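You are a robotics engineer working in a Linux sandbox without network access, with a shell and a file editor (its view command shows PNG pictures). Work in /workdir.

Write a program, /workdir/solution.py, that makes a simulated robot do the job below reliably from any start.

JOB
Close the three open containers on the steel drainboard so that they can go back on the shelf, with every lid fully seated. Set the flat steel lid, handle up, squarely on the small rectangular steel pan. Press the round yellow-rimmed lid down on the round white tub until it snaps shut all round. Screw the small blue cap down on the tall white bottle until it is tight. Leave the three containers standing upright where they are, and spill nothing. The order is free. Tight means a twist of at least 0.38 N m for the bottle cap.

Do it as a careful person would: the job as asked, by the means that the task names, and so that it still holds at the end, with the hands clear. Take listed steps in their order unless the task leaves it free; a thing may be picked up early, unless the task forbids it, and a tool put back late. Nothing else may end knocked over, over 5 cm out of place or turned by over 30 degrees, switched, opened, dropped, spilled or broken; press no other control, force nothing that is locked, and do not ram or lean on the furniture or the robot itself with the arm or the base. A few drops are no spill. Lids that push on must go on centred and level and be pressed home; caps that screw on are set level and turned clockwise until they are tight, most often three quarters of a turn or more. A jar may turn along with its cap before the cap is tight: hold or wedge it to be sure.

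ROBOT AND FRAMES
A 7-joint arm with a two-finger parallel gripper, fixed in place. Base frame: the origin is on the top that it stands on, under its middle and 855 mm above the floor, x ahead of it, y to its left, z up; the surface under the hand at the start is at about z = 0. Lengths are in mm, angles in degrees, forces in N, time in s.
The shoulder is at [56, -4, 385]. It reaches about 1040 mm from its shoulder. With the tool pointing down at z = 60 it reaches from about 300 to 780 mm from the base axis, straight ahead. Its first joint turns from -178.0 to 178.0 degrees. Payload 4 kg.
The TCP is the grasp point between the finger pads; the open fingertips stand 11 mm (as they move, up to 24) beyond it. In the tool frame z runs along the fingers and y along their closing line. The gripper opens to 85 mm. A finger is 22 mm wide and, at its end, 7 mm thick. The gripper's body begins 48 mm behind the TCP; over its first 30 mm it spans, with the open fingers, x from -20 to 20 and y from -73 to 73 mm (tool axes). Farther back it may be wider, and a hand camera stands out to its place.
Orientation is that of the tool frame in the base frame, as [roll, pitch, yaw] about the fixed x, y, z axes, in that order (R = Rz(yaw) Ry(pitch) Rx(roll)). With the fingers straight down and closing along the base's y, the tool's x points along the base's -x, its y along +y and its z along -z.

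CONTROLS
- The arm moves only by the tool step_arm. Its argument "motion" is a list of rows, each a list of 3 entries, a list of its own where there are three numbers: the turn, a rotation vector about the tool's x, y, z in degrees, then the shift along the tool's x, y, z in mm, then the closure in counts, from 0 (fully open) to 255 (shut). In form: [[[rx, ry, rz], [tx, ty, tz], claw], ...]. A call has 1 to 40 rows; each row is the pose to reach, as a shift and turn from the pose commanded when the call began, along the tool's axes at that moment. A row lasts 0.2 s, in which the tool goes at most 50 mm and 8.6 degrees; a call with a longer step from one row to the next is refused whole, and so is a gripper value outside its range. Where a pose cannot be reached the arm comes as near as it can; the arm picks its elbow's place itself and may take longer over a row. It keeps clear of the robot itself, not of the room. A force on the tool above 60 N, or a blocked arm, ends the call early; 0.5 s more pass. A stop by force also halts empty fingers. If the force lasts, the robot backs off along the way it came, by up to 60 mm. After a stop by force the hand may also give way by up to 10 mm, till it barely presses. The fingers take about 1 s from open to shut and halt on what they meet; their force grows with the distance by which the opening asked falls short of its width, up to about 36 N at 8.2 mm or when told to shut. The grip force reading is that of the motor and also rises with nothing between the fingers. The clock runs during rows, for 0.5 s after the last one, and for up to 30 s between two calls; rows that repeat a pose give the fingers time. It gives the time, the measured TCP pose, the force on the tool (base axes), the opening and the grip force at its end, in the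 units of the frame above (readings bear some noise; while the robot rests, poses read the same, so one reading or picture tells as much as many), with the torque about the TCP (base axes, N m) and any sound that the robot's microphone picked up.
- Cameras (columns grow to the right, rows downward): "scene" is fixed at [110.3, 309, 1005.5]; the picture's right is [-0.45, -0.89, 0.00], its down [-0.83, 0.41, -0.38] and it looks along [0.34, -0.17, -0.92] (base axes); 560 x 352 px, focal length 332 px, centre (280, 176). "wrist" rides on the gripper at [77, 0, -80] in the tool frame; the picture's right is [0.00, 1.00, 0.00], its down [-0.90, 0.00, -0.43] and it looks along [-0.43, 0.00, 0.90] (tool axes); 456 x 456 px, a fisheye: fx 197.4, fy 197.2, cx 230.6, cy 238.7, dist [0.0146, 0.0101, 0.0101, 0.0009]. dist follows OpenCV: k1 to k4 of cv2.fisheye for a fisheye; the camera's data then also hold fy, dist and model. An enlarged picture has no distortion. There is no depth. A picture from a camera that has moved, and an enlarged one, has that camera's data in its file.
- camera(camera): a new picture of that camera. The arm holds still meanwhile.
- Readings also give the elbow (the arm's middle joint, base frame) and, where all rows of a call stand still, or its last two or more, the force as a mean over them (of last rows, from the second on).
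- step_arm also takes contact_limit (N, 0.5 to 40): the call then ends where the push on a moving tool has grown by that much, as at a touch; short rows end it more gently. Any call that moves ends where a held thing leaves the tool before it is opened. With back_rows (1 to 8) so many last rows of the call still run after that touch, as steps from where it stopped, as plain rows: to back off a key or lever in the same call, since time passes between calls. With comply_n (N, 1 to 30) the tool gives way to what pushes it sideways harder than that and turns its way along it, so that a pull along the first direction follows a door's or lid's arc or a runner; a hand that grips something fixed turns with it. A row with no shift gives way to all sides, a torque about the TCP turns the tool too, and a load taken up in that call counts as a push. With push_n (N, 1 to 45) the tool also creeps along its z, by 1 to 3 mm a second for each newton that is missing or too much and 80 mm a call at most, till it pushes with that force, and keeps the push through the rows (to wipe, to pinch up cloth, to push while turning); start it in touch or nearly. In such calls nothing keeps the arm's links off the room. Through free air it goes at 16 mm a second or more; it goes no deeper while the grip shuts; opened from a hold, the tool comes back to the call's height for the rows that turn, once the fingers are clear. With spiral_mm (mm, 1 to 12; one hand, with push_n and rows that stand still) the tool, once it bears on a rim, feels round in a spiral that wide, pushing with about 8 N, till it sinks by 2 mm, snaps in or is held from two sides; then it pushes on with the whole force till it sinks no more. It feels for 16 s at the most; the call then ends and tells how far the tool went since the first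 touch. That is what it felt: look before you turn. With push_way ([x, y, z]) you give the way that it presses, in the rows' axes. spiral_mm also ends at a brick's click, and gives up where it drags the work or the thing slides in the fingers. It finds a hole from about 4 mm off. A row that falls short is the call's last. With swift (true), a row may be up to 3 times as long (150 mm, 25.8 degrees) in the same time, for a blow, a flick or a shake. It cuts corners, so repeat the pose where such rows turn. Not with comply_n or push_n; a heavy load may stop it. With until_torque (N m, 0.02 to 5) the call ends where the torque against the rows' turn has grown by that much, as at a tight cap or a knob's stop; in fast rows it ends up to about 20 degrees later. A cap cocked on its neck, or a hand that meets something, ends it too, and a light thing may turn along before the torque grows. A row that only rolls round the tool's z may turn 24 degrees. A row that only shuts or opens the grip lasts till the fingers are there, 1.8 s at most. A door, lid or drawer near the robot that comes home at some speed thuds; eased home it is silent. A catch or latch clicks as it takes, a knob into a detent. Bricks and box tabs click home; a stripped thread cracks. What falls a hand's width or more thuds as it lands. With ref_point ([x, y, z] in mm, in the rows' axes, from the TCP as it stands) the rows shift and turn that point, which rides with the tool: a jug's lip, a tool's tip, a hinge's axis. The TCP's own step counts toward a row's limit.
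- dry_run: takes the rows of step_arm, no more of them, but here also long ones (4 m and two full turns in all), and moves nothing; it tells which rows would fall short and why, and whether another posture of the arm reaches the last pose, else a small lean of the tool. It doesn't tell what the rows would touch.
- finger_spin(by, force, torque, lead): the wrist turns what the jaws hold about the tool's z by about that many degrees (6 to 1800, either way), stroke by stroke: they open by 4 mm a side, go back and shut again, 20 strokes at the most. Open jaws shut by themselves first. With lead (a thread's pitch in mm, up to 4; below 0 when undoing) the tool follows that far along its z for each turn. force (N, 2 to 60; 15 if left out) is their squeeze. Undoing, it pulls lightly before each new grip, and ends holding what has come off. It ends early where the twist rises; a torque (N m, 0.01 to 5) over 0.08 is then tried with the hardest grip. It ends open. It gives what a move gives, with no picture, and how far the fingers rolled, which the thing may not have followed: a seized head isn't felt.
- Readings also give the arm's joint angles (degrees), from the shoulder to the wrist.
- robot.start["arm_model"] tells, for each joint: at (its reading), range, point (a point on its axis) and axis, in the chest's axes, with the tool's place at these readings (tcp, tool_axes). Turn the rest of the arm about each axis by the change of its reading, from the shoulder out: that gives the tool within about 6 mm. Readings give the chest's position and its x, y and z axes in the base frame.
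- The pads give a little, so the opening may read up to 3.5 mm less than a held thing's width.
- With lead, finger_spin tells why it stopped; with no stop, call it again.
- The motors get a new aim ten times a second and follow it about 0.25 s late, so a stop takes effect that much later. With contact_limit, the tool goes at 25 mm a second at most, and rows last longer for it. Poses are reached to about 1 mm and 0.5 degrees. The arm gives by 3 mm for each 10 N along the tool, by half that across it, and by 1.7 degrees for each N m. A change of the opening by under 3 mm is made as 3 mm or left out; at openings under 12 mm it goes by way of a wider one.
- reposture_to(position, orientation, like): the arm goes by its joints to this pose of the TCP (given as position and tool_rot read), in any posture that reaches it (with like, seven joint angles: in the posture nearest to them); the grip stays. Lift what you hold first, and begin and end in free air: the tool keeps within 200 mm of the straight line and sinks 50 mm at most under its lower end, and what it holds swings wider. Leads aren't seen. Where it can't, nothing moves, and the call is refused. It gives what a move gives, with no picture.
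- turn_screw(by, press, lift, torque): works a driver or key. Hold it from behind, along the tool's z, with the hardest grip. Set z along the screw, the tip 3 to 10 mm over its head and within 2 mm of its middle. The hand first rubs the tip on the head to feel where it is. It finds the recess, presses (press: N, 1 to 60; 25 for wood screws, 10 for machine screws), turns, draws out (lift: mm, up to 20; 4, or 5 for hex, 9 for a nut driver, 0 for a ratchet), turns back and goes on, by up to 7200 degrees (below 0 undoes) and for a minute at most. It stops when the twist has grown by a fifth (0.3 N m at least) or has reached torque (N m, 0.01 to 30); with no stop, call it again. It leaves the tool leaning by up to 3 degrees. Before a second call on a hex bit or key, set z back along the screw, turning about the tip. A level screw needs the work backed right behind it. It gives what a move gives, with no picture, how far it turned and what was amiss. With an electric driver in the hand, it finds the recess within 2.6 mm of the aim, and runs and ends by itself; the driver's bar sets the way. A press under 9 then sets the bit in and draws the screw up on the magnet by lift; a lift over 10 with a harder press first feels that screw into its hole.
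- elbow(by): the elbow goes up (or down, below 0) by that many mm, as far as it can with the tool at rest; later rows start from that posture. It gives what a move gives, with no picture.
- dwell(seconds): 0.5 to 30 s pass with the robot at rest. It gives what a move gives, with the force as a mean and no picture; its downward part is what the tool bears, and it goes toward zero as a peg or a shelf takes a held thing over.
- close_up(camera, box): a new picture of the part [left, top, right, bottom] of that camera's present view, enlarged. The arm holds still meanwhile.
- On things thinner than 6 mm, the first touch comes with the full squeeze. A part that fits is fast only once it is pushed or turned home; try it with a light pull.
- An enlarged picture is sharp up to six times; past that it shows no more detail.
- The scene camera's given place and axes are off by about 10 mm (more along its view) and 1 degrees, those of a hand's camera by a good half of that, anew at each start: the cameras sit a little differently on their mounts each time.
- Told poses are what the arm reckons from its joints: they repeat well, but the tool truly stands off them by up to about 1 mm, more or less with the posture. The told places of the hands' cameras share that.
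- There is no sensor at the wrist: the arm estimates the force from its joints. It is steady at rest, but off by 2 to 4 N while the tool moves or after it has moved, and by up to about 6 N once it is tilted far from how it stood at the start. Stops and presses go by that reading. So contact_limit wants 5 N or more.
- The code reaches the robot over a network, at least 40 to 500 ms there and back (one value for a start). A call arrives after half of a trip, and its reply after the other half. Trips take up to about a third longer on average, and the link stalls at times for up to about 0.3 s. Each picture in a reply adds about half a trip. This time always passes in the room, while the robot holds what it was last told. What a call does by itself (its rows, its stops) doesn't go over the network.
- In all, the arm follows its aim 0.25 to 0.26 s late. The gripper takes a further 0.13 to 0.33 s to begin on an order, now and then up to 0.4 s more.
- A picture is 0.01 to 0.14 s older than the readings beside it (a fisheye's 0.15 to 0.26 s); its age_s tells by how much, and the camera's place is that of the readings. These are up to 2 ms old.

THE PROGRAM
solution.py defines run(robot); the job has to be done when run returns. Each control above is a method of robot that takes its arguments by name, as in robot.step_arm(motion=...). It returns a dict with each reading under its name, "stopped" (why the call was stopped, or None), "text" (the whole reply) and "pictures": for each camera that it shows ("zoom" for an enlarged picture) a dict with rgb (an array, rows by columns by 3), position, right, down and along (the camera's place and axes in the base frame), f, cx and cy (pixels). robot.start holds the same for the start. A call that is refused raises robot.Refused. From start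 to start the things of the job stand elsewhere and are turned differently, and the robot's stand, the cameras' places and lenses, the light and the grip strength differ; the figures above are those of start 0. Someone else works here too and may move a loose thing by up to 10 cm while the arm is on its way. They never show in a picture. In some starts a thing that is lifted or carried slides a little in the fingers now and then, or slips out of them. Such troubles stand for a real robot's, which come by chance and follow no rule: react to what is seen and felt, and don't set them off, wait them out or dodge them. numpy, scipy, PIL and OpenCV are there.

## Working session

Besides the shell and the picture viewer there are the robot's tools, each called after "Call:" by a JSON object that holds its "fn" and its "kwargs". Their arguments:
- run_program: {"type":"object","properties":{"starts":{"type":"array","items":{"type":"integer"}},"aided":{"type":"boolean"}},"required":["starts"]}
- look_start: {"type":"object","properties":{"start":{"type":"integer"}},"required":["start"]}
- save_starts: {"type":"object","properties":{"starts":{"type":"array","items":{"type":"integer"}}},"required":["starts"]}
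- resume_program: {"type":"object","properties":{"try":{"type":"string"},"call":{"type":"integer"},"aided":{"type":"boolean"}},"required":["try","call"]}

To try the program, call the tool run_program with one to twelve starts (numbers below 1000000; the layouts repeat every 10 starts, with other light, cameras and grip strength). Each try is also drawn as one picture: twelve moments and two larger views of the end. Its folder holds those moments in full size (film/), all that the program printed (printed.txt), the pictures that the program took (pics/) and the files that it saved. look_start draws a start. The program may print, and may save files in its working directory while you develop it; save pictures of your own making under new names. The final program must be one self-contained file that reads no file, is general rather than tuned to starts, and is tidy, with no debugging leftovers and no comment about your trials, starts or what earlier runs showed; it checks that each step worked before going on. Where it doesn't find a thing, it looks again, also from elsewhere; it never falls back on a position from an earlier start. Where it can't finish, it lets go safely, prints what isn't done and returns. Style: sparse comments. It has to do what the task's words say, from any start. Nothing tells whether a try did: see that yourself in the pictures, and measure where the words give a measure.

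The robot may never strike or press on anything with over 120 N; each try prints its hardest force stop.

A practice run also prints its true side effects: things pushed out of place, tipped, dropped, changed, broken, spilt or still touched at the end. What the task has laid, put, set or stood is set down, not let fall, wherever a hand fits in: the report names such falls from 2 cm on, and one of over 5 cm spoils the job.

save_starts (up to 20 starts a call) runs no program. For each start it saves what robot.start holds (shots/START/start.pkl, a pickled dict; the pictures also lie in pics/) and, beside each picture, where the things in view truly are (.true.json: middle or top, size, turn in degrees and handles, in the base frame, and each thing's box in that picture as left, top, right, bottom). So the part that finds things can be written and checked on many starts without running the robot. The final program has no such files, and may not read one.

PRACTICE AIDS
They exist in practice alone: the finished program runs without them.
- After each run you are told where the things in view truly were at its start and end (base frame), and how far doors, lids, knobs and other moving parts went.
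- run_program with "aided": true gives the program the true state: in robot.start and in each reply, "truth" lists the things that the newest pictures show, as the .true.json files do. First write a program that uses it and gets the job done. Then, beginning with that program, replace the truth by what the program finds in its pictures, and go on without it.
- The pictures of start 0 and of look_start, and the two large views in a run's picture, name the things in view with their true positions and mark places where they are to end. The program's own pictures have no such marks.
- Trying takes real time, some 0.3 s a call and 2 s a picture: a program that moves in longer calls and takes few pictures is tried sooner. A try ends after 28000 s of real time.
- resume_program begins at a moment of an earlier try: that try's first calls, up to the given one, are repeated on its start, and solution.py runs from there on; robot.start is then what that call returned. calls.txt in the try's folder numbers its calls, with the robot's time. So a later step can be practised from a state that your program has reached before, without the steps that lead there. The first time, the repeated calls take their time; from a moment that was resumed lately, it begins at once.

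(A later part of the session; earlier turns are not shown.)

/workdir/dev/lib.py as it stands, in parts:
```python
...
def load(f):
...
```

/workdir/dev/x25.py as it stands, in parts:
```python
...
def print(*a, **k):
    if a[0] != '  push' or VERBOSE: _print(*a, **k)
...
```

Call:
{"fn": "run_program", "kwargs": {"starts": [72,73,74,75,76,77,78,79,80,81,82,83]}}

```text
start 72: the program ran to its end; ended at 748 s after 425 calls; force stops 0; side effects: none; picture: runs/067_start72/film.png
truly, at the start (base frame, mm): steel pan lid middle [244.0, 455.0, 18.0], turned -101.0 degrees; sixth size steel pan middle [564.0, 412.0, 33.0], turned 114.0 degrees; soda crystals tub middle [445.0, 181.0, 54.0], turned 57.0 degrees; pot detergent bottle middle [581.0, 68.0, 119.0], turned -91.0 degrees; bottle cap middle [280.0, 230.0, 9.0], turned -90.0 degrees
truly, at the end (base frame, mm): steel pan lid middle [564.0, 411.0, 83.0], turned -66.0 degrees; sixth size steel pan middle [564.0, 412.0, 33.0], turned 114.0 degrees; soda crystals tub middle [528.0, 233.0, 54.0], turned 57.0 degrees; pot detergent bottle middle [579.0, 70.0, 119.0], turned -110.0 degrees; bottle cap middle [579.0, 70.0, 232.0], turned -26.0 degrees; lid middle [528.0, 233.0, 107.0], turned -166.0 degrees; left mixer hot tap middle [635.0, -280.0, 158.0], turned to 0.0 degrees (shut 0.0, open 120.0)
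truly, parts that move: left swing spout turns from -70 (shut) to 70 (open) degrees: -38 at the start, -38 to -38 on the way, -38 at the end; left mixer hot tap turns from 0 (shut) to 120 (open) degrees: 0 at the start, 0 to 0 on the way, 0 at the end; left mixer cold tap turns from 0 (shut) to 120 (open) degrees: 0 at the start, 0 to 0 on the way, 0 at the end
All three containers are closed.

start 73: the program ran to its end; ended at 763 s after 418 calls; force stops 0; side effects: none; picture: runs/067_start73/film.png
truly, at the start (base frame, mm): steel pan lid middle [197.0, 435.0, 18.0], turned -126.0 degrees; sixth size steel pan middle [535.0, 425.0, 33.0], turned 176.0 degrees; soda crystals tub middle [428.0, 129.0, 54.0], turned 135.0 degrees; pot detergent bottle middle [558.0, -62.0, 119.0], turned -177.0 degrees; bottle cap middle [280.0, 230.0, 9.0], turned -90.0 degrees
truly, at the end (base frame, mm): steel pan lid middle [536.0, 426.0, 83.0], turned 176.0 degrees; sixth size steel pan middle [535.0, 425.0, 33.0], turned 176.0 degrees; soda crystals tub middle [426.0, 132.0, 54.0], turned 134.0 degrees; pot detergent bottle middle [561.0, -59.0, 119.0], turned 169.0 degrees; bottle cap middle [561.0, -59.0, 232.0], turned -111.0 degrees; lid middle [426.0, 132.0, 106.0], turned 152.0 degrees; left mixer hot tap middle [635.0, -280.0, 158.0], turned to 0.0 degrees (shut 0.0, open 120.0); left swing spout middle [573.0, -332.0, 201.0], turned to -38.0 degrees (shut -70.0, open 70.0)
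truly, parts that move: left swing spout turns from -70 (shut) to 70 (open) degrees: -38 at the start, -38 to -38 on the way, -38 at the end; left mixer hot tap turns from 0 (shut) to 120 (open) degrees: 0 at the start, 0 to 0 on the way, 0 at the end; left mixer cold tap turns from 0 (shut) to 120 (open) degrees: 0 at the start, 0 to 0 on the way, 0 at the end
All three containers are closed.

start 74: the program ran to its end; ended at 878 s after 534 calls; force stops 0; side effects: none; picture: runs/067_start74/film.png
truly, at the start (base frame, mm): steel pan lid middle [180.0, 363.0, 18.0], turned 3.0 degrees; sixth size steel pan middle [450.0, 437.0, 33.0], turned -117.0 degrees; soda crystals tub middle [418.0, 172.0, 54.0], turned -2.0 degrees; pot detergent bottle middle [550.0, 43.0, 119.0], turned -61.0 degrees; bottle cap middle [280.0, 230.0, 9.0], turned -90.0 degrees
truly, at the end (base frame, mm): steel pan lid middle [450.0, 437.0, 83.0], turned 63.0 degrees; sixth size steel pan middle [450.0, 437.0, 33.0], turned -117.0 degrees; soda crystals tub middle [419.0, 169.0, 54.0], turned -1.0 degrees; pot detergent bottle middle [548.0, 47.0, 119.0], turned -74.0 degrees; bottle cap middle [548.0, 47.0, 232.0], turned 4.0 degrees; lid middle [419.0, 169.0, 106.0], turned -73.0 degrees; left mixer hot tap middle [635.0, -280.0, 158.0], turned to 0.0 degrees (shut 0.0, open 120.0); left swing spout middle [573.0, -332.0, 201.0], turned to -38.0 degrees (shut -70.0, open 70.0)
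truly, parts that move: left swing spout turns from -70 (shut) to 70 (open) degrees: -38 at the start, -38 to -38 on the way, -38 at the end; left mixer hot tap turns from 0 (shut) to 120 (open) degrees: 0 at the start, 0 to 0 on the way, 0 at the end
Trouble: the arm was stopped: stopped in row 7: the held thing left the tool; the commanded pose is now the measured one
Trouble: the steel lid is no longer in its place
All three containers are closed.

start 75: the program ran to its end; ended at 872 s after 429 calls; force stops 0; side effects: none; picture: runs/067_start75/film.png
truly, at the start (base frame, mm): steel pan lid middle [205.0, 372.0, 18.0], turned 6.0 degrees; sixth size steel pan middle [433.0, 446.0, 33.0], turned 170.0 degrees; soda crystals tub middle [551.0, 271.0, 54.0], turned -6.0 degrees; pot detergent bottle middle [569.0, 41.0, 119.0], turned 168.0 degrees
truly, at the end (base frame, mm): steel pan lid middle [433.0, 446.0, 83.0], turned 170.0 degrees; sixth size steel pan middle [433.0, 446.0, 33.0], turned 170.0 degrees; soda crystals tub middle [552.0, 273.0, 54.0], turned -5.0 degrees; pot detergent bottle middle [569.0, 44.0, 119.0], turned 148.0 degrees; bottle cap middle [569.0, 44.0, 232.0], turned -34.0 degrees; lid middle [552.0, 273.0, 106.0], turned -167.0 degrees; left mixer hot tap middle [635.0, -280.0, 158.0], turned to 0.0 degrees (shut 0.0, open 120.0); left swing spout middle [573.0, -332.0, 201.0], turned to -38.0 degrees (shut -70.0, open 70.0)
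truly, parts that move: left swing spout turns from -70 (shut) to 70 (open) degrees: -38 at the start, -38 to -38 on the way, -38 at the end; left mixer hot tap turns from 0 (shut) to 120 (open) degrees: 0 at the start, 0 to 0 on the way, 0 at the end; left mixer cold tap turns from 0 (shut) to 120 (open) degrees: 0 at the start, 0 to 0 on the way, 0 at the end
All three containers are closed.

start 76: the program ran to its end; ended at 793 s after 435 calls; force stops 0; side effects: none; picture: runs/067_start76/film.png
truly, at the start (base frame, mm): steel pan lid middle [121.0, 349.0, 18.0], turned 54.0 degrees; sixth size steel pan middle [543.0, 432.0, 33.0], turned -29.0 degrees; soda crystals tub middle [394.0, 219.0, 54.0], turned -178.0 degrees; pot detergent bottle middle [544.0, 170.0, 119.0], turned 141.0 degrees; bottle cap middle [280.0, 230.0, 9.0], turned -90.0 degrees
truly, at the end (base frame, mm): steel pan lid middle [541.0, 432.0, 83.0], turned 151.0 degrees; sixth size steel pan middle [543.0, 432.0, 33.0], turned -29.0 degrees; soda crystals tub middle [394.0, 218.0, 54.0], turned -177.0 degrees; pot detergent bottle middle [542.0, 175.0, 119.0], turned 124.0 degrees; bottle cap middle [542.0, 175.0, 232.0], turned -51.0 degrees; lid middle [394.0, 218.0, 106.0], turned -62.0 degrees
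truly, parts that move: left swing spout turns from -70 (shut) to 70 (open) degrees: -38 at the start, -38 to -38 on the way, -38 at the end; left mixer hot tap turns from 0 (shut) to 120 (open) degrees: 0 at the start, 0 to 0 on the way, 0 at the end
All three containers are closed.

start 77: the program ran to its end; ended at 791 s after 462 calls; force stops 0; side effects: none; picture: runs/067_start77/film.png
truly, at the start (base frame, mm): steel pan lid middle [197.0, 383.0, 18.0], turned 98.0 degrees; sixth size steel pan middle [499.0, 377.0, 33.0], turned -83.0 degrees; soda crystals tub middle [519.0, 202.0, 54.0], turned 87.0 degrees; pot detergent bottle middle [543.0, 38.0, 119.0], turned 51.0 degrees
truly, at the end (base frame, mm): steel pan lid middle [499.0, 378.0, 83.0], turned 97.0 degrees; sixth size steel pan middle [499.0, 377.0, 33.0], turned -83.0 degrees; soda crystals tub middle [520.0, 201.0, 54.0], turned 87.0 degrees; pot detergent bottle middle [542.0, 45.0, 119.0], turned 34.0 degrees; bottle cap middle [542.0, 45.0, 232.0], turned -71.0 degrees; lid middle [520.0, 201.0, 106.0], turned -91.0 degrees; left mixer hot tap middle [585.0, -280.0, 158.0], turned to 0.0 degrees (shut 0.0, open 120.0); left swing spout middle [523.0, -332.0, 201.0], turned to -38.0 degrees (shut -70.0, open 70.0)
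truly, parts that move: left swing spout turns from -70 (shut) to 70 (open) degrees: -38 at the start, -38 to -38 on the way, -38 at the end; left mixer hot tap turns from 0 (shut) to 120 (open) degrees: 0 at the start, 0 to 0 on the way, 0 at the end
All three containers are closed.

start 78: the program ran to its end; ended at 783 s after 479 calls; force stops 0; side effects: none; picture: runs/067_start78/film.png
truly, at the start (base frame, mm): steel pan lid middle [391.0, 233.0, 18.0], turned 10.0 degrees; sixth size steel pan middle [633.0, -90.0, 33.0], turned 130.0 degrees; soda crystals tub middle [457.0, -180.0, 54.0], turned -111.0 degrees; pot detergent bottle middle [374.0, -366.0, 119.0], turned 30.0 degrees; bottle cap middle [325.0, 0.0, 9.0], turned -135.0 degrees
truly, at the end (base frame, mm): steel pan lid middle [632.0, -90.0, 83.0], turned -50.0 degrees; sixth size steel pan middle [633.0, -90.0, 33.0], turned 130.0 degrees; soda crystals tub middle [452.0, -118.0, 54.0], turned -111.0 degrees; pot detergent bottle middle [373.0, -366.0, 119.0], turned 19.0 degrees; bottle cap middle [373.0, -366.0, 232.0], turned -140.0 degrees; lid middle [452.0, -118.0, 107.0], turned -118.0 degrees; left mixer hot tap middle [216.0, -612.0, 158.0], turned to 0.0 degrees (shut 0.0, open 120.0); left swing spout middle [136.0, -605.0, 201.0], turned to -38.0 degrees (shut -70.0, open 70.0)
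truly, parts that move: left swing spout turns from -70 (shut) to 70 (open) degrees: -38 at the start, -38 to -38 on the way, -38 at the end; left mixer hot tap turns from 0 (shut) to 120 (open) degrees: 0 at the start, 0 to 0 on the way, 0 at the end
All three containers are closed.

start 79: the program ran to its end; ended at 802 s after 443 calls; force stops 0; side effects: none; picture: runs/067_start79/film.png
truly, at the start (base frame, mm): steel pan lid middle [385.0, 153.0, 18.0], turned 69.0 degrees; sixth size steel pan middle [559.0, -30.0, 33.0], turned 20.0 degrees; soda crystals tub middle [383.0, -192.0, 54.0], turned 167.0 degrees; pot detergent bottle middle [291.0, -390.0, 119.0], turned -92.0 degrees
truly, at the end (base frame, mm): steel pan lid middle [558.0, -30.0, 83.0], turned 19.0 degrees; sixth size steel pan middle [559.0, -30.0, 33.0], turned 20.0 degrees; soda crystals tub middle [380.0, -195.0, 54.0], turned 168.0 degrees; pot detergent bottle middle [288.0, -389.0, 119.0], turned -110.0 degrees; bottle cap middle [288.0, -389.0, 232.0], turned -135.0 degrees; lid middle [380.0, -195.0, 107.0], turned -134.0 degrees; left mixer hot tap middle [180.0, -647.0, 158.0], turned to 0.0 degrees (shut 0.0, open 120.0); left swing spout middle [100.0, -640.0, 201.0], turned to -38.0 degrees (shut -70.0, open 70.0)
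truly, parts that move: left swing spout turns from -70 (shut) to 70 (open) degrees: -38 at the start, -38 to -38 on the way, -38 at the end; left mixer hot tap turns from 0 (shut) to 120 (open) degrees: 0 at the start, 0 to 0 on the way, 0 at the end; left mixer cold tap turns from 0 (shut) to 120 (open) degrees: 0 at the start, 0 to 0 on the way, 0 at the end
All three containers are closed.

start 80: the program ran to its end; ended at 885 s after 489 calls; force stops 0; side effects: none; picture: runs/067_start80/film.png
truly, at the start (base frame, mm): steel pan lid middle [305.0, 373.0, 18.0], turned -171.0 degrees; sixth size steel pan middle [574.0, 312.0, 33.0], turned -85.0 degrees; soda crystals tub middle [386.0, 177.0, 54.0], turned 112.0 degrees; pot detergent bottle middle [591.0, 80.0, 119.0], turned -173.0 degrees
truly, at the end (base frame, mm): steel pan lid middle [575.0, 312.0, 83.0], turned 94.0 degrees; soda crystals tub middle [386.0, 171.0, 54.0], turned 111.0 degrees; pot detergent bottle middle [593.0, 81.0, 119.0], turned 178.0 degrees; bottle cap middle [593.0, 81.0, 232.0], turned -53.0 degrees; lid middle [386.0, 171.0, 107.0], turned -60.0 degrees; left mixer hot tap middle [635.0, -280.0, 158.0], turned to 0.0 degrees (shut 0.0, open 120.0); left swing spout middle [573.0, -332.0, 201.0], turned to -38.0 degrees (shut -70.0, open 70.0)
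truly, parts that move: left swing spout turns from -70 (shut) to 70 (open) degrees: -38 at the start, -38 to -38 on the way, -38 at the end; left mixer hot tap turns from 0 (shut) to 120 (open) degrees: 0 at the start, 0 to 0 on the way, 0 at the end
Trouble: the bottle is not where it was seen
All three containers are closed.

start 81: the program ran to its end; ended at 808 s after 444 calls; force stops 0; side effects: none; picture: runs/067_start81/film.png
truly, at the start (base frame, mm): steel pan lid middle [184.0, 315.0, 18.0], turned -96.0 degrees; sixth size steel pan middle [520.0, 347.0, 33.0], turned 23.0 degrees; soda crystals tub middle [597.0, 137.0, 54.0], turned 22.0 degrees; pot detergent bottle middle [346.0, 81.0, 119.0], turned -157.0 degrees
truly, at the end (base frame, mm): steel pan lid middle [521.0, 347.0, 83.0], turned 23.0 degrees; sixth size steel pan middle [520.0, 347.0, 33.0], turned 23.0 degrees; soda crystals tub middle [600.0, 136.0, 54.0], turned 24.0 degrees; pot detergent bottle middle [349.0, 81.0, 119.0], turned -169.0 degrees; bottle cap middle [349.0, 81.0, 232.0], turned -37.0 degrees; lid middle [600.0, 136.0, 106.0], turned -88.0 degrees
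truly, parts that move: left swing spout turns from -70 (shut) to 70 (open) degrees: -38 at the start, -38 to -38 on the way, -38 at the end; left mixer hot tap turns from 0 (shut) to 120 (open) degrees: 0 at the start, 0 to 0 on the way, 0 at the end; left mixer cold tap turns from 0 (shut) to 120 (open) degrees: 0 at the start, 0 to 0 on the way, 0 at the end
Trouble: the steel lid is no longer in its place
All three containers are closed.

start 82: the program ran to its end; ended at 720 s after 406 calls; force stops 0; side effects: none; picture: runs/067_start82/film.png
truly, at the start (base frame, mm): steel pan lid middle [244.0, 455.0, 18.0], turned -101.0 degrees; sixth size steel pan middle [564.0, 412.0, 33.0], turned 114.0 degrees; soda crystals tub middle [445.0, 181.0, 54.0], turned 57.0 degrees; pot detergent bottle middle [581.0, 68.0, 119.0], turned -91.0 degrees
truly, at the end (base frame, mm): steel pan lid middle [562.0, 411.0, 83.0], turned -66.0 degrees; sixth size steel pan middle [564.0, 412.0, 33.0], turned 114.0 degrees; soda crystals tub middle [445.0, 181.0, 54.0], turned 57.0 degrees; pot detergent bottle middle [579.0, 71.0, 119.0], turned -98.0 degrees; bottle cap middle [579.0, 71.0, 232.0], turned -75.0 degrees; lid middle [445.0, 181.0, 106.0], turned -77.0 degrees; left mixer hot tap middle [635.0, -280.0, 158.0], turned to 0.0 degrees (shut 0.0, open 120.0)
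truly, parts that move: left swing spout turns from -70 (shut) to 70 (open) degrees: -38 at the start, -38 to -38 on the way, -38 at the end; left mixer hot tap turns from 0 (shut) to 120 (open) degrees: 0 at the start, 0 to 0 on the way, 0 at the end; left mixer cold tap turns from 0 (shut) to 120 (open) degrees: 0 at the start, 0 to 0 on the way, 0 at the end
All three containers are closed.

start 83: the program ran to its end; ended at 872 s after 454 calls; force stops 0; side effects: none; picture: runs/067_start83/film.png
truly, at the start (base frame, mm): steel pan lid middle [197.0, 435.0, 18.0], turned -126.0 degrees; sixth size steel pan middle [535.0, 425.0, 33.0], turned 176.0 degrees; soda crystals tub middle [428.0, 129.0, 54.0], turned 135.0 degrees; pot detergent bottle middle [558.0, -62.0, 119.0], turned -177.0 degrees; left swing spout middle [573.0, -332.0, 201.0], turned to -38.0 degrees (shut -70.0, open 70.0)
truly, at the end (base frame, mm): steel pan lid middle [533.0, 425.0, 83.0], turned -4.0 degrees; sixth size steel pan middle [535.0, 425.0, 33.0], turned 176.0 degrees; soda crystals tub middle [427.0, 130.0, 54.0], turned 135.0 degrees; pot detergent bottle middle [559.0, -61.0, 119.0], turned 166.0 degrees; bottle cap middle [559.0, -61.0, 232.0], turned -102.0 degrees; left mixer hot tap middle [635.0, -280.0, 158.0], turned to 0.0 degrees (shut 0.0, open 120.0); lid middle [427.0, 130.0, 106.0], turned 170.0 degrees; left swing spout middle [573.0, -332.0, 201.0], turned to -38.0 degrees (shut -70.0, open 70.0)
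truly, parts that move: left swing spout turns from -70 (shut) to 70 (open) degrees: -38 at the start, -38 to -38 on the way, -38 at the end; left mixer hot tap turns from 0 (shut) to 120 (open) degrees: 0 at the start, 0 to 0 on the way, 0 at the end; left mixer cold tap turns from 0 (shut) to 120 (open) degrees: 0 at the start, 0 to 0 on the way, 0 at the end
All three containers are closed.
```

View /workdir/runs/067_start74/film.png

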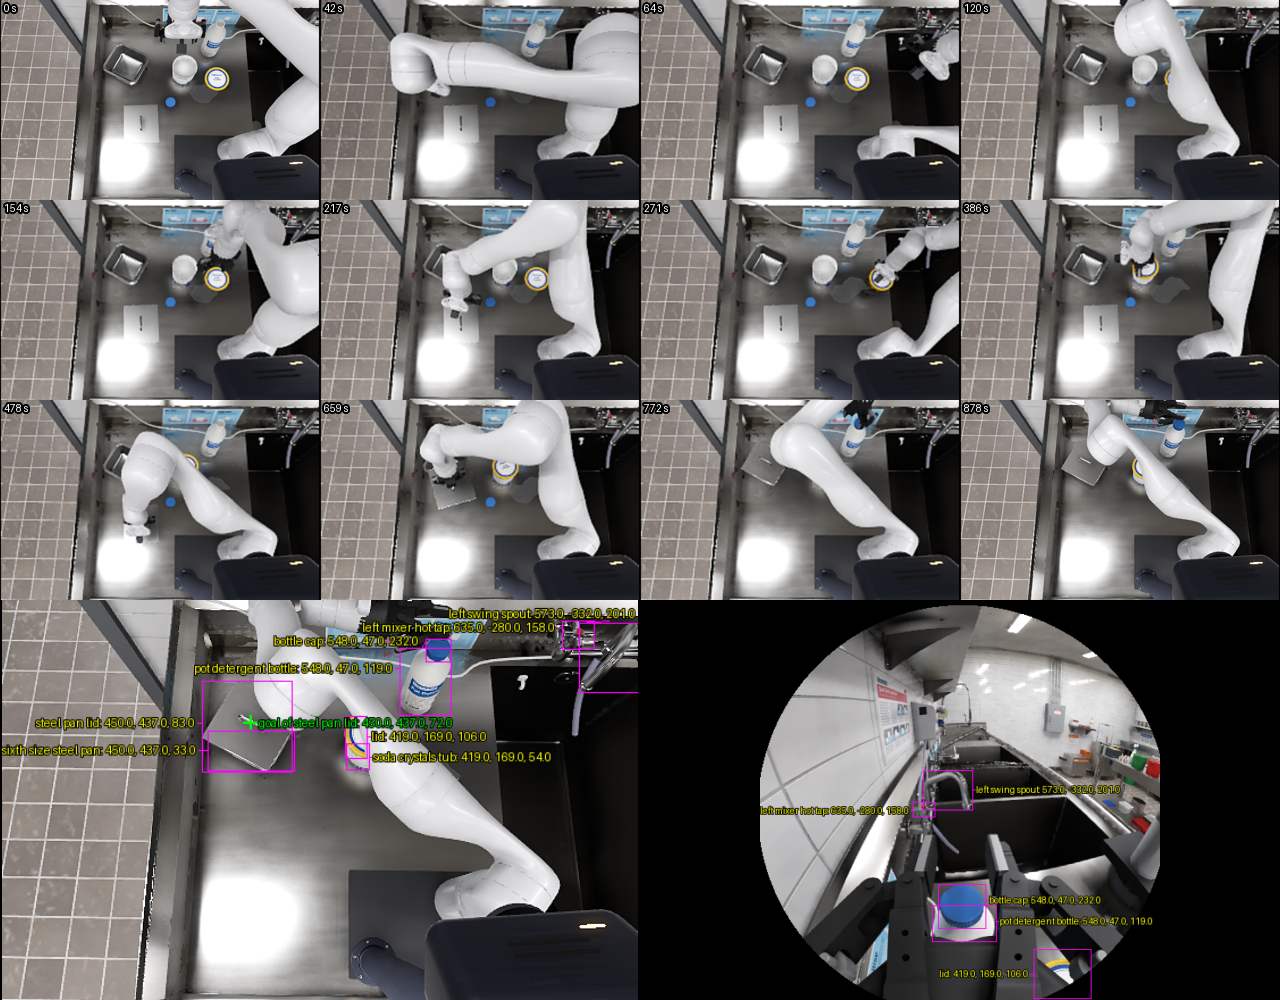

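```bash
cd /workdir; ls runs/067_start74/film
```

```text
00_0s.png
01_42s.png
02_64s.png
03_120s.png
04_154s.png
05_217s.png
06_271s.png
07_386s.png
08_478s.png
09_659s.png
10_772s.png
11_878s.png
```

Call:
{"fn": "run_program", "kwargs": {"starts": [3004,3115,3226,3337,3448,3559,3660,3771,3882,3993,4108,4219]}}

```text
start 3004: the program ran to its end; ended at 774 s after 453 calls; force stops 0; side effects: none; picture: runs/068_start3004/film.png
truly, at the start (base frame, mm): steel pan lid middle [180.0, 363.0, 18.0], turned 3.0 degrees; sixth size steel pan middle [450.0, 437.0, 33.0], turned -117.0 degrees; soda crystals tub middle [418.0, 172.0, 54.0], turned -2.0 degrees; pot detergent bottle middle [550.0, 43.0, 119.0], turned -61.0 degrees
truly, at the end (base frame, mm): steel pan lid middle [451.0, 438.0, 83.0], turned -117.0 degrees; sixth size steel pan middle [450.0, 437.0, 33.0], turned -117.0 degrees; soda crystals tub middle [418.0, 169.0, 54.0], turned -2.0 degrees; pot detergent bottle middle [552.0, 46.0, 119.0], turned -81.0 degrees; bottle cap middle [552.0, 46.0, 232.0], turned -93.0 degrees; lid middle [418.0, 169.0, 106.0], turned -73.0 degrees; left mixer hot tap middle [635.0, -280.0, 158.0], turned to 0.0 degrees (shut 0.0, open 120.0); left swing spout middle [573.0, -332.0, 201.0], turned to -38.0 degrees (shut -70.0, open 70.0)
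truly, parts that move: left swing spout turns from -70 (shut) to 70 (open) degrees: -38 at the start, -38 to -38 on the way, -38 at the end; left mixer hot tap turns from 0 (shut) to 120 (open) degrees: 0 at the start, 0 to 0 on the way, 0 at the end; left mixer cold tap turns from 0 (shut) to 120 (open) degrees: 0 at the start, 0 to 0 on the way, 0 at the end
Trouble: the arm was stopped: stopped in row 8: the held thing left the tool; the commanded pose is now the measured one
All three containers are closed.

start 3115: the program ran to its end; ended at 770 s after 430 calls; force stops 0; side effects: none; picture: runs/068_start3115/film.png
truly, at the start (base frame, mm): steel pan lid middle [205.0, 372.0, 18.0], turned 6.0 degrees; sixth size steel pan middle [433.0, 446.0, 33.0], turned 170.0 degrees; soda crystals tub middle [551.0, 271.0, 54.0], turned -6.0 degrees; pot detergent bottle middle [569.0, 41.0, 119.0], turned 168.0 degrees; bottle cap middle [280.0, 230.0, 9.0], turned -90.0 degrees
truly, at the end (base frame, mm): steel pan lid middle [434.0, 447.0, 83.0], turned 169.0 degrees; sixth size steel pan middle [433.0, 446.0, 33.0], turned 170.0 degrees; pot detergent bottle middle [571.0, 41.0, 119.0], turned 161.0 degrees; bottle cap middle [571.0, 41.0, 232.0], turned -77.0 degrees; lid middle [552.0, 273.0, 106.0], turned -149.0 degrees; left mixer hot tap middle [635.0, -280.0, 158.0], turned to 0.0 degrees (shut 0.0, open 120.0); left swing spout middle [573.0, -332.0, 201.0], turned to -38.0 degrees (shut -70.0, open 70.0)
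truly, parts that move: left swing spout turns from -70 (shut) to 70 (open) degrees: -38 at the start, -38 to -38 on the way, -38 at the end; left mixer hot tap turns from 0 (shut) to 120 (open) degrees: 0 at the start, 0 to 0 on the way, 0 at the end
Trouble: the steel lid is no longer in its place
All three containers are closed.

start 3226: the program ran to its end; ended at 818 s after 478 calls; force stops 0; side effects: none; picture: runs/068_start3226/film.png
truly, at the start (base frame, mm): steel pan lid middle [121.0, 349.0, 18.0], turned 54.0 degrees; sixth size steel pan middle [543.0, 432.0, 33.0], turned -29.0 degrees; soda crystals tub middle [394.0, 219.0, 54.0], turned -178.0 degrees; pot detergent bottle middle [544.0, 170.0, 119.0], turned 141.0 degrees; bottle cap middle [280.0, 230.0, 9.0], turned -90.0 degrees
truly, at the end (base frame, mm): steel pan lid middle [544.0, 431.0, 83.0], turned -29.0 degrees; sixth size steel pan middle [543.0, 432.0, 33.0], turned -29.0 degrees; soda crystals tub middle [396.0, 215.0, 54.0], turned -175.0 degrees; pot detergent bottle middle [546.0, 170.0, 119.0], turned 131.0 degrees; bottle cap middle [546.0, 170.0, 232.0], turned -45.0 degrees; lid middle [396.0, 215.0, 107.0], turned -58.0 degrees
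truly, parts that move: left swing spout turns from -70 (shut) to 70 (open) degrees: -38 at the start, -38 to -38 on the way, -38 at the end; left mixer hot tap turns from 0 (shut) to 120 (open) degrees: 0 at the start, 0 to 0 on the way, 0 at the end
Trouble: the steel lid is no longer in its place
All three containers are closed.

start 3337: the program ran to its end; ended at 712 s after 408 calls; force stops 0; side effects: none; picture: runs/068_start3337/film.png
truly, at the start (base frame, mm): steel pan lid middle [197.0, 383.0, 18.0], turned 98.0 degrees; sixth size steel pan middle [499.0, 377.0, 33.0], turned -83.0 degrees; soda crystals tub middle [519.0, 202.0, 54.0], turned 87.0 degrees; pot detergent bottle middle [543.0, 38.0, 119.0], turned 51.0 degrees
truly, at the end (base frame, mm): steel pan lid middle [500.0, 375.0, 83.0], turned -83.0 degrees; soda crystals tub middle [518.0, 203.0, 54.0], turned 88.0 degrees; pot detergent bottle middle [540.0, 44.0, 119.0], turned 34.0 degrees; bottle cap middle [540.0, 44.0, 232.0], turned -98.0 degrees; lid middle [518.0, 203.0, 106.0], turned 179.0 degrees; left mixer hot tap middle [585.0, -280.0, 158.0], turned to 0.0 degrees (shut 0.0, open 120.0); left swing spout middle [523.0, -332.0, 201.0], turned to -38.0 degrees (shut -70.0, open 70.0)
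truly, parts that move: left swing spout turns from -70 (shut) to 70 (open) degrees: -38 at the start, -38 to -38 on the way, -38 at the end; left mixer hot tap turns from 0 (shut) to 120 (open) degrees: 0 at the start, 0 to 0 on the way, 0 at the end; left mixer cold tap turns from 0 (shut) to 120 (open) degrees: 0 at the start, 0 to 0 on the way, 0 at the end
All three containers are closed.

start 3448: the program ran to its end; ended at 703 s after 413 calls; force stops 0; side effects: none; picture: runs/068_start3448/film.png
truly, at the start (base frame, mm): steel pan lid middle [391.0, 233.0, 18.0], turned 10.0 degrees; sixth size steel pan middle [633.0, -90.0, 33.0], turned 130.0 degrees; soda crystals tub middle [457.0, -180.0, 54.0], turned -111.0 degrees; pot detergent bottle middle [374.0, -366.0, 119.0], turned 30.0 degrees; left mixer hot tap middle [216.0, -612.0, 158.0], turned to 0.0 degrees (shut 0.0, open 120.0); lid middle [265.0, -293.0, 5.0], turned -135.0 degrees; left swing spout middle [136.0, -605.0, 201.0], turned to -38.0 degrees (shut -70.0, open 70.0)
truly, at the end (base frame, mm): steel pan lid middle [634.0, -90.0, 83.0], turned -49.0 degrees; sixth size steel pan middle [633.0, -90.0, 33.0], turned 130.0 degrees; soda crystals tub middle [457.0, -177.0, 54.0], turned -111.0 degrees; pot detergent bottle middle [375.0, -365.0, 119.0], turned 17.0 degrees; bottle cap middle [375.0, -365.0, 232.0], turned -79.0 degrees; lid middle [456.0, -177.0, 107.0], turned 120.0 degrees; left mixer hot tap middle [216.0, -612.0, 158.0], turned to 0.0 degrees (shut 0.0, open 120.0); left swing spout middle [136.0, -605.0, 201.0], turned to -38.0 degrees (shut -70.0, open 70.0)
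truly, parts that move: left mixer hot tap turns from 0 (shut) to 120 (open) degrees: 0 at the start, 0 to 0 on the way, 0 at the end; left swing spout turns from -70 (shut) to 70 (open) degrees: -38 at the start, -38 to -38 on the way, -38 at the end
All three containers are closed.

start 3559: the program ran to its end; ended at 905 s after 436 calls; force stops 0; side effects: none; picture: runs/068_start3559/film.png
truly, at the start (base frame, mm): steel pan lid middle [385.0, 153.0, 18.0], turned 69.0 degrees; sixth size steel pan middle [559.0, -30.0, 33.0], turned 20.0 degrees; soda crystals tub middle [383.0, -192.0, 54.0], turned 167.0 degrees; pot detergent bottle middle [291.0, -390.0, 119.0], turned -92.0 degrees; left swing spout middle [100.0, -640.0, 201.0], turned to -38.0 degrees (shut -70.0, open 70.0); lid middle [224.0, -271.0, 5.0], turned -135.0 degrees; left mixer hot tap middle [180.0, -647.0, 158.0], turned to 0.0 degrees (shut 0.0, open 120.0)
truly, at the end (base frame, mm): steel pan lid middle [559.0, -29.0, 83.0], turned -160.0 degrees; sixth size steel pan middle [559.0, -30.0, 33.0], turned 20.0 degrees; soda crystals tub middle [383.0, -189.0, 54.0], turned 168.0 degrees; pot detergent bottle middle [295.0, -388.0, 119.0], turned -112.0 degrees; bottle cap middle [295.0, -388.0, 232.0], turned -153.0 degrees; lid middle [383.0, -189.0, 107.0], turned 125.0 degrees; left mixer hot tap middle [180.0, -647.0, 158.0], turned to 0.0 degrees (shut 0.0, open 120.0); left swing spout middle [100.0, -640.0, 201.0], turned to -38.0 degrees (shut -70.0, open 70.0)
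truly, parts that move: left swing spout turns from -70 (shut) to 70 (open) degrees: -38 at the start, -38 to -38 on the way, -38 at the end; left mixer hot tap turns from 0 (shut) to 120 (open) degrees: 0 at the start, 0 to 0 on the way, 0 at the end; left mixer cold tap turns from 0 (shut) to 120 (open) degrees: 0 at the start, 0 to 0 on the way, 0 at the end
All three containers are closed.

start 3660: the program ran to its end; ended at 1140 s after 527 calls; force stops 0; side effects: soda tub was pushed out of place; picture: runs/068_start3660/film.png
truly, at the start (base frame, mm): steel pan lid middle [305.0, 373.0, 18.0], turned -171.0 degrees; sixth size steel pan middle [574.0, 312.0, 33.0], turned -85.0 degrees; soda crystals tub middle [386.0, 177.0, 54.0], turned 112.0 degrees; pot detergent bottle middle [591.0, 80.0, 119.0], turned -173.0 degrees
truly, at the end (base frame, mm): steel pan lid middle [575.0, 311.0, 83.0], turned -86.0 degrees; sixth size steel pan middle [574.0, 312.0, 33.0], turned -85.0 degrees; soda crystals tub middle [352.0, 105.0, 54.0], turned 120.0 degrees; pot detergent bottle middle [593.0, 83.0, 119.0], turned 176.0 degrees; bottle cap middle [593.0, 83.0, 232.0], turned -34.0 degrees; lid middle [352.0, 105.0, 107.0], turned -58.0 degrees; left mixer hot tap middle [635.0, -280.0, 158.0], turned to 0.0 degrees (shut 0.0, open 120.0)
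truly, parts that move: left swing spout turns from -70 (shut) to 70 (open) degrees: -38 at the start, -38 to -38 on the way, -38 at the end; left mixer hot tap turns from 0 (shut) to 120 (open) degrees: 0 at the start, 0 to 0 on the way, 0 at the end
All three containers are closed.

start 3771: the program ran to its end; ended at 888 s after 509 calls; force stops 0; side effects: none; picture: runs/068_start3771/film.png
truly, at the start (base frame, mm): steel pan lid middle [184.0, 315.0, 18.0], turned -96.0 degrees; sixth size steel pan middle [520.0, 347.0, 33.0], turned 23.0 degrees; soda crystals tub middle [597.0, 137.0, 54.0], turned 22.0 degrees; pot detergent bottle middle [346.0, 81.0, 119.0], turned -157.0 degrees
truly, at the end (base frame, mm): steel pan lid middle [519.0, 347.0, 83.0], turned 24.0 degrees; sixth size steel pan middle [520.0, 347.0, 33.0], turned 23.0 degrees; soda crystals tub middle [599.0, 135.0, 54.0], turned 23.0 degrees; pot detergent bottle middle [345.0, 84.0, 119.0], turned -172.0 degrees; bottle cap middle [345.0, 84.0, 232.0], turned -42.0 degrees; lid middle [599.0, 135.0, 106.0], turned -90.0 degrees
truly, parts that move: left swing spout turns from -70 (shut) to 70 (open) degrees: -38 at the start, -38 to -38 on the way, -38 at the end; left mixer hot tap turns from 0 (shut) to 120 (open) degrees: 0 at the start, 0 to 0 on the way, 0 at the end
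Trouble: the steel lid is no longer in its place
Trouble: the arm was stopped: stopped in row 7: the held thing left the tool; the commanded pose is now the measured one
All three containers are closed.

start 3882: the program ran to its end; ended at 807 s after 459 calls; force stops 0; side effects: none; picture: runs/068_start3882/film.png
truly, at the start (base frame, mm): steel pan lid middle [244.0, 455.0, 18.0], turned -101.0 degrees; sixth size steel pan middle [564.0, 412.0, 33.0], turned 114.0 degrees; soda crystals tub middle [445.0, 181.0, 54.0], turned 57.0 degrees; pot detergent bottle middle [581.0, 68.0, 119.0], turned -91.0 degrees; bottle cap middle [280.0, 230.0, 9.0], turned -90.0 degrees
truly, at the end (base frame, mm): steel pan lid middle [565.0, 410.0, 83.0], turned 114.0 degrees; sixth size steel pan middle [564.0, 412.0, 33.0], turned 114.0 degrees; soda crystals tub middle [447.0, 275.0, 54.0], turned 56.0 degrees; pot detergent bottle middle [583.0, 73.0, 119.0], turned -111.0 degrees; bottle cap middle [583.0, 73.0, 232.0], turned -105.0 degrees; lid middle [447.0, 275.0, 107.0], turned 179.0 degrees; left mixer hot tap middle [635.0, -280.0, 158.0], turned to 0.0 degrees (shut 0.0, open 120.0); left swing spout middle [573.0, -332.0, 201.0], turned to -38.0 degrees (shut -70.0, open 70.0)
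truly, parts that move: left swing spout turns from -70 (shut) to 70 (open) degrees: -38 at the start, -38 to -38 on the way, -38 at the end; left mixer hot tap turns from 0 (shut) to 120 (open) degrees: 0 at the start, 0 to 0 on the way, 0 at the end; left mixer cold tap turns from 0 (shut) to 120 (open) degrees: 0 at the start, 0 to 0 on the way, 0 at the end
All three containers are closed.

start 3993: the program ran to its end; ended at 750 s after 429 calls; force stops 0; side effects: none; picture: runs/068_start3993/film.png
truly, at the start (base frame, mm): steel pan lid middle [197.0, 435.0, 18.0], turned -126.0 degrees; sixth size steel pan middle [535.0, 425.0, 33.0], turned 176.0 degrees; soda crystals tub middle [428.0, 129.0, 54.0], turned 135.0 degrees; pot detergent bottle middle [558.0, -62.0, 119.0], turned -177.0 degrees
truly, at the end (base frame, mm): steel pan lid middle [535.0, 426.0, 83.0], turned 176.0 degrees; sixth size steel pan middle [535.0, 425.0, 33.0], turned 176.0 degrees; soda crystals tub middle [425.0, 134.0, 54.0], turned 135.0 degrees; pot detergent bottle middle [559.0, -57.0, 119.0], turned 161.0 degrees; bottle cap middle [559.0, -57.0, 232.0], turned -122.0 degrees; lid middle [425.0, 134.0, 106.0], turned 167.0 degrees; left mixer hot tap middle [635.0, -280.0, 158.0], turned to 0.0 degrees (shut 0.0, open 120.0); left swing spout middle [573.0, -332.0, 201.0], turned to -38.0 degrees (shut -70.0, open 70.0)
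truly, parts that move: left swing spout turns from -70 (shut) to 70 (open) degrees: -38 at the start, -38 to -38 on the way, -38 at the end; left mixer hot tap turns from 0 (shut) to 120 (open) degrees: 0 at the start, 0 to 0 on the way, 0 at the end
All three containers are closed.

start 4108: the program ran to its end; ended at 904 s after 525 calls; force stops 0; side effects: none; picture: runs/068_start4108/film.png
truly, at the start (base frame, mm): steel pan lid middle [391.0, 233.0, 18.0], turned 10.0 degrees; sixth size steel pan middle [633.0, -90.0, 33.0], turned 130.0 degrees; soda crystals tub middle [457.0, -180.0, 54.0], turned -111.0 degrees; pot detergent bottle middle [374.0, -366.0, 119.0], turned 30.0 degrees; bottle cap middle [325.0, 0.0, 9.0], turned -135.0 degrees; lid middle [265.0, -293.0, 5.0], turned -135.0 degrees
truly, at the end (base frame, mm): steel pan lid middle [633.0, -90.0, 83.0], turned 130.0 degrees; sixth size steel pan middle [633.0, -90.0, 33.0], turned 130.0 degrees; soda crystals tub middle [453.0, -181.0, 54.0], turned -111.0 degrees; pot detergent bottle middle [375.0, -364.0, 119.0], turned 14.0 degrees; bottle cap middle [375.0, -364.0, 232.0], turned -85.0 degrees; lid middle [453.0, -181.0, 107.0], turned -121.0 degrees; left mixer hot tap middle [216.0, -612.0, 158.0], turned to 0.0 degrees (shut 0.0, open 120.0); left swing spout middle [136.0, -605.0, 201.0], turned to -38.0 degrees (shut -70.0, open 70.0)
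truly, parts that move: left swing spout turns from -70 (shut) to 70 (open) degrees: -38 at the start, -38 to -38 on the way, -38 at the end; left mixer hot tap turns from 0 (shut) to 120 (open) degrees: 0 at the start, 0 to 0 on the way, 0 at the end
Trouble: no free way for the arm
All three containers are closed.

start 4219: the program ran to its end; ended at 772 s after 445 calls; force stops 0; side effects: none; picture: runs/068_start4219/film.png
truly, at the start (base frame, mm): steel pan lid middle [385.0, 153.0, 18.0], turned 69.0 degrees; sixth size steel pan middle [559.0, -30.0, 33.0], turned 20.0 degrees; soda crystals tub middle [383.0, -192.0, 54.0], turned 167.0 degrees; pot detergent bottle middle [291.0, -390.0, 119.0], turned -92.0 degrees; left swing spout middle [100.0, -640.0, 201.0], turned to -38.0 degrees (shut -70.0, open 70.0); left mixer hot tap middle [180.0, -647.0, 158.0], turned to 0.0 degrees (shut 0.0, open 120.0)
truly, at the end (base frame, mm): steel pan lid middle [559.0, -30.0, 83.0], turned 20.0 degrees; pot detergent bottle middle [293.0, -390.0, 119.0], turned -116.0 degrees; bottle cap middle [293.0, -390.0, 232.0], turned -93.0 degrees; lid middle [380.0, -194.0, 106.0], turned -131.0 degrees; left mixer hot tap middle [180.0, -647.0, 158.0], turned to 0.0 degrees (shut 0.0, open 120.0); left swing spout middle [100.0, -640.0, 201.0], turned to -38.0 degrees (shut -70.0, open 70.0)
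truly, parts that move: left swing spout turns from -70 (shut) to 70 (open) degrees: -38 at the start, -38 to -38 on the way, -38 at the end; left mixer hot tap turns from 0 (shut) to 120 (open) degrees: 0 at the start, 0 to 0 on the way, 0 at the end; left mixer cold tap turns from 0 (shut) to 120 (open) degrees: 0 at the start, 0 to 0 on the way, 0 at the end
All three containers are closed.
```

```bash
cd /workdir; wc -l runs/068_start3660/calls.txt; sed -n 1,3p runs/068_start3660/calls.txt | cut -c1-300; ls runs/068_start3660/pics | grep png | tr '\n' ' '
```

```text
526 runs/068_start3660/calls.txt
1 0.3 s camera
2 2.2 s reposture_to
3 2.7 s camera
000_scene.png 000_wrist.png 001_scene.png 003_wrist.png 006_wrist.png 009_wrist.png 020_wrist.png 028_wrist.png 033_wrist.png 046_wrist.png 050_wrist.png 055_wrist.png 059_zoom.png 068_zoom.png 074_zoom.png 079_zoom.png 089_zoom.png 095_zoom.png 101_zoom.png 105_zoom.png 109_zoom.png 110_wrist.png 115_zoom.png 124_zoom.png 132_zoom.png 139_zoom.png 148_zoom.png 154_zoom.png 164_zoom.png 165_wrist.png 174_zoom.png 179_zoom.png 186_zoom.png 196_zoom.png 200_zoom.png 205_zoom.png 216_zoom.png 217_zoom.png 224_zoom.png 243_zoom.png 244_zoom.png 246_zoom.png 260_zoom.png 264_zoom.png 290_zoom.png 318_zoom.png 345_zoom.png 391_zoom.png 397_zoom.png 405_zoom.png 425_zoom.png 426_zoom.png 435_zoom.png 441_zoom.png 451_zoom.png 457_zoom.png 471_zoom.png 473_zoom.png 484_zoom.png 490_zoom.png 511_zoom.png 526_zoom.png 
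```

View /workdir/runs/068_start3660/film.png

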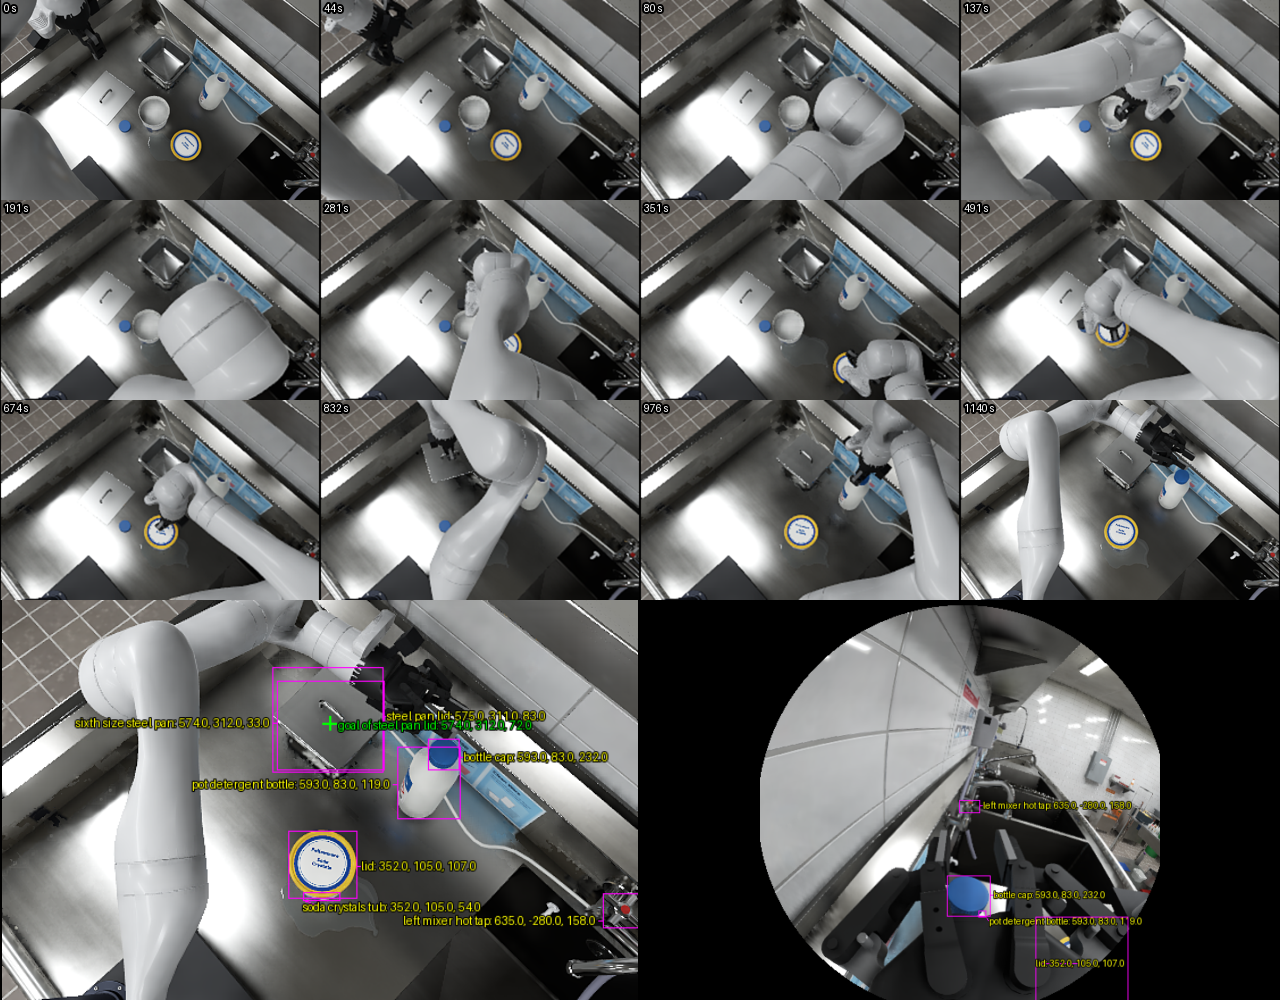

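```bash
cd /workdir && python - <<'E'
from PIL import Image, ImageDraw
import json
d='runs/068_start3660/pics/'
ids=[224,243,244,246,260,264,290,318,345]
W=400
im=Image.new('RGB',(W*5,W*2))
for i,k in enumerate(ids):
    a=Image.open(f'{d}{k:03d}_zoom.png').convert('RGB').resize((W,W)); ImageDraw.Draw(a).text((4,4),str(k),fill='red')
    im.paste(a,(i%5*W,i//5*W))
    j=json.load(open(f'{d}{k:03d}_zoom.json')); print(k,{q:j[q] for q in j if q in('position','along','f')})
im.resize((1500,600)).save('/tmp/a.png')
E
sed -n 240,392p runs/068_start3660/calls.txt | awk '{printf "%s:%s ", $1,$2} END{print ""}'
```

```text
224 {'position': [371.8, -325.7, 169.0], 'along': [0.0974, 0.9952, -0.0015], 'f': 448.8}
243 {'position': [414.7, 15.1, 239.8], 'along': [-0.4311, 0.8933, -0.1271], 'f': 434.6}
244 {'position': [414.7, 15.2, 239.8], 'along': [-0.4311, 0.8933, -0.1269], 'f': 358.8}
246 {'position': [418.9, 23.0, 182.6], 'along': [-0.4313, 0.8912, -0.1404], 'f': 358.8}
260 {'position': [338.2, 152.7, 329.5], 'along': [0.3754, -0.2132, -0.9021], 'f': 516.9}
264 {'position': [338.5, 132.1, 329.3], 'along': [0.3704, -0.2193, -0.9026], 'f': 516.2}
290 {'position': [338.1, 131.4, 329.7], 'along': [0.2152, -0.3724, -0.9028], 'f': 516.9}
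318 {'position': [343.1, 123.0, 329.5], 'along': [0.002, -0.4342, -0.9009], 'f': 515.1}
345 {'position': [347.5, 113.5, 329.7], 'along': [0.0046, -0.4303, -0.9027], 'f': 521.7}
240:519.5 241:520.9 242:524.1 243:525.5 244:528.8 245:532.4 246:534.9 247:536.9 248:540.9 249:542.3 250:542.8 251:544.6 252:546.0 253:547.3 254:549.1 255:550.5 256:553.5 257:554.9 258:557.8 259:559.2 260:563.3 261:567.3 262:568.6 263:572.7 264:575.9 265:577.4 266:580.7 267:582.2 268:583.6 269:587.2 270:589.8 271:591.8 272:595.9 273:597.3 274:598.7 275:600.2 276:600.6 277:602.5 278:604.1 279:605.4 280:607.2 281:608.6 282:610.0 283:612.9 284:614.3 285:617.5 286:619.0 287:623.1 288:624.5 289:625.9 290:629.9 291:631.4 292:635.6 293:638.6 294:640.0 295:643.4 296:647.0 297:649.8 298:651.7 299:657.1 300:658.6 301:659.1 302:661.0 303:662.7 304:664.1 305:665.4 306:668.4 307:672.7 308:674.2 309:678.3 310:682.4 311:683.8 312:687.9 313:689.3 314:693.1 315:694.6 316:697.5 317:698.9 318:702.9 319:705.9 320:708.1 321:709.5 322:712.3 323:713.7 324:715.2 325:719.2 326:721.7 327:723.8 328:725.2 329:729.3 330:733.5 331:736.1 332:738.2 333:739.7 334:743.8 335:747.6 336:750.0 337:752.2 338:753.5 339:755.9 340:757.8 341:760.5 342:762.8 343:764.2 344:764.6 345:767.2 346:770.9 347:773.5 348:775.9 349:777.3 350:777.9 351:780.1 352:781.6 353:782.9 354:788.1 355:789.5 356:791.0 357:791.6 358:794.4 359:795.8 360:797.2 361:799.6 362:801.2 363:802.6 364:804.1 365:806.6 366:808.1 367:809.5 368:815.4 369:817.8 370:820.2 371:823.0 372:825.8 373:828.3 374:830.6 375:832.0 376:832.4 377:833.4 378:837.1 379:840.6 380:841.9 381:850.1 382:852.4 383:854.1 384:856.3 385:857.7 386:858.2 387:860.9 388:862.4 389:865.2 390:867.4 391:868.7 392:869.2 
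```

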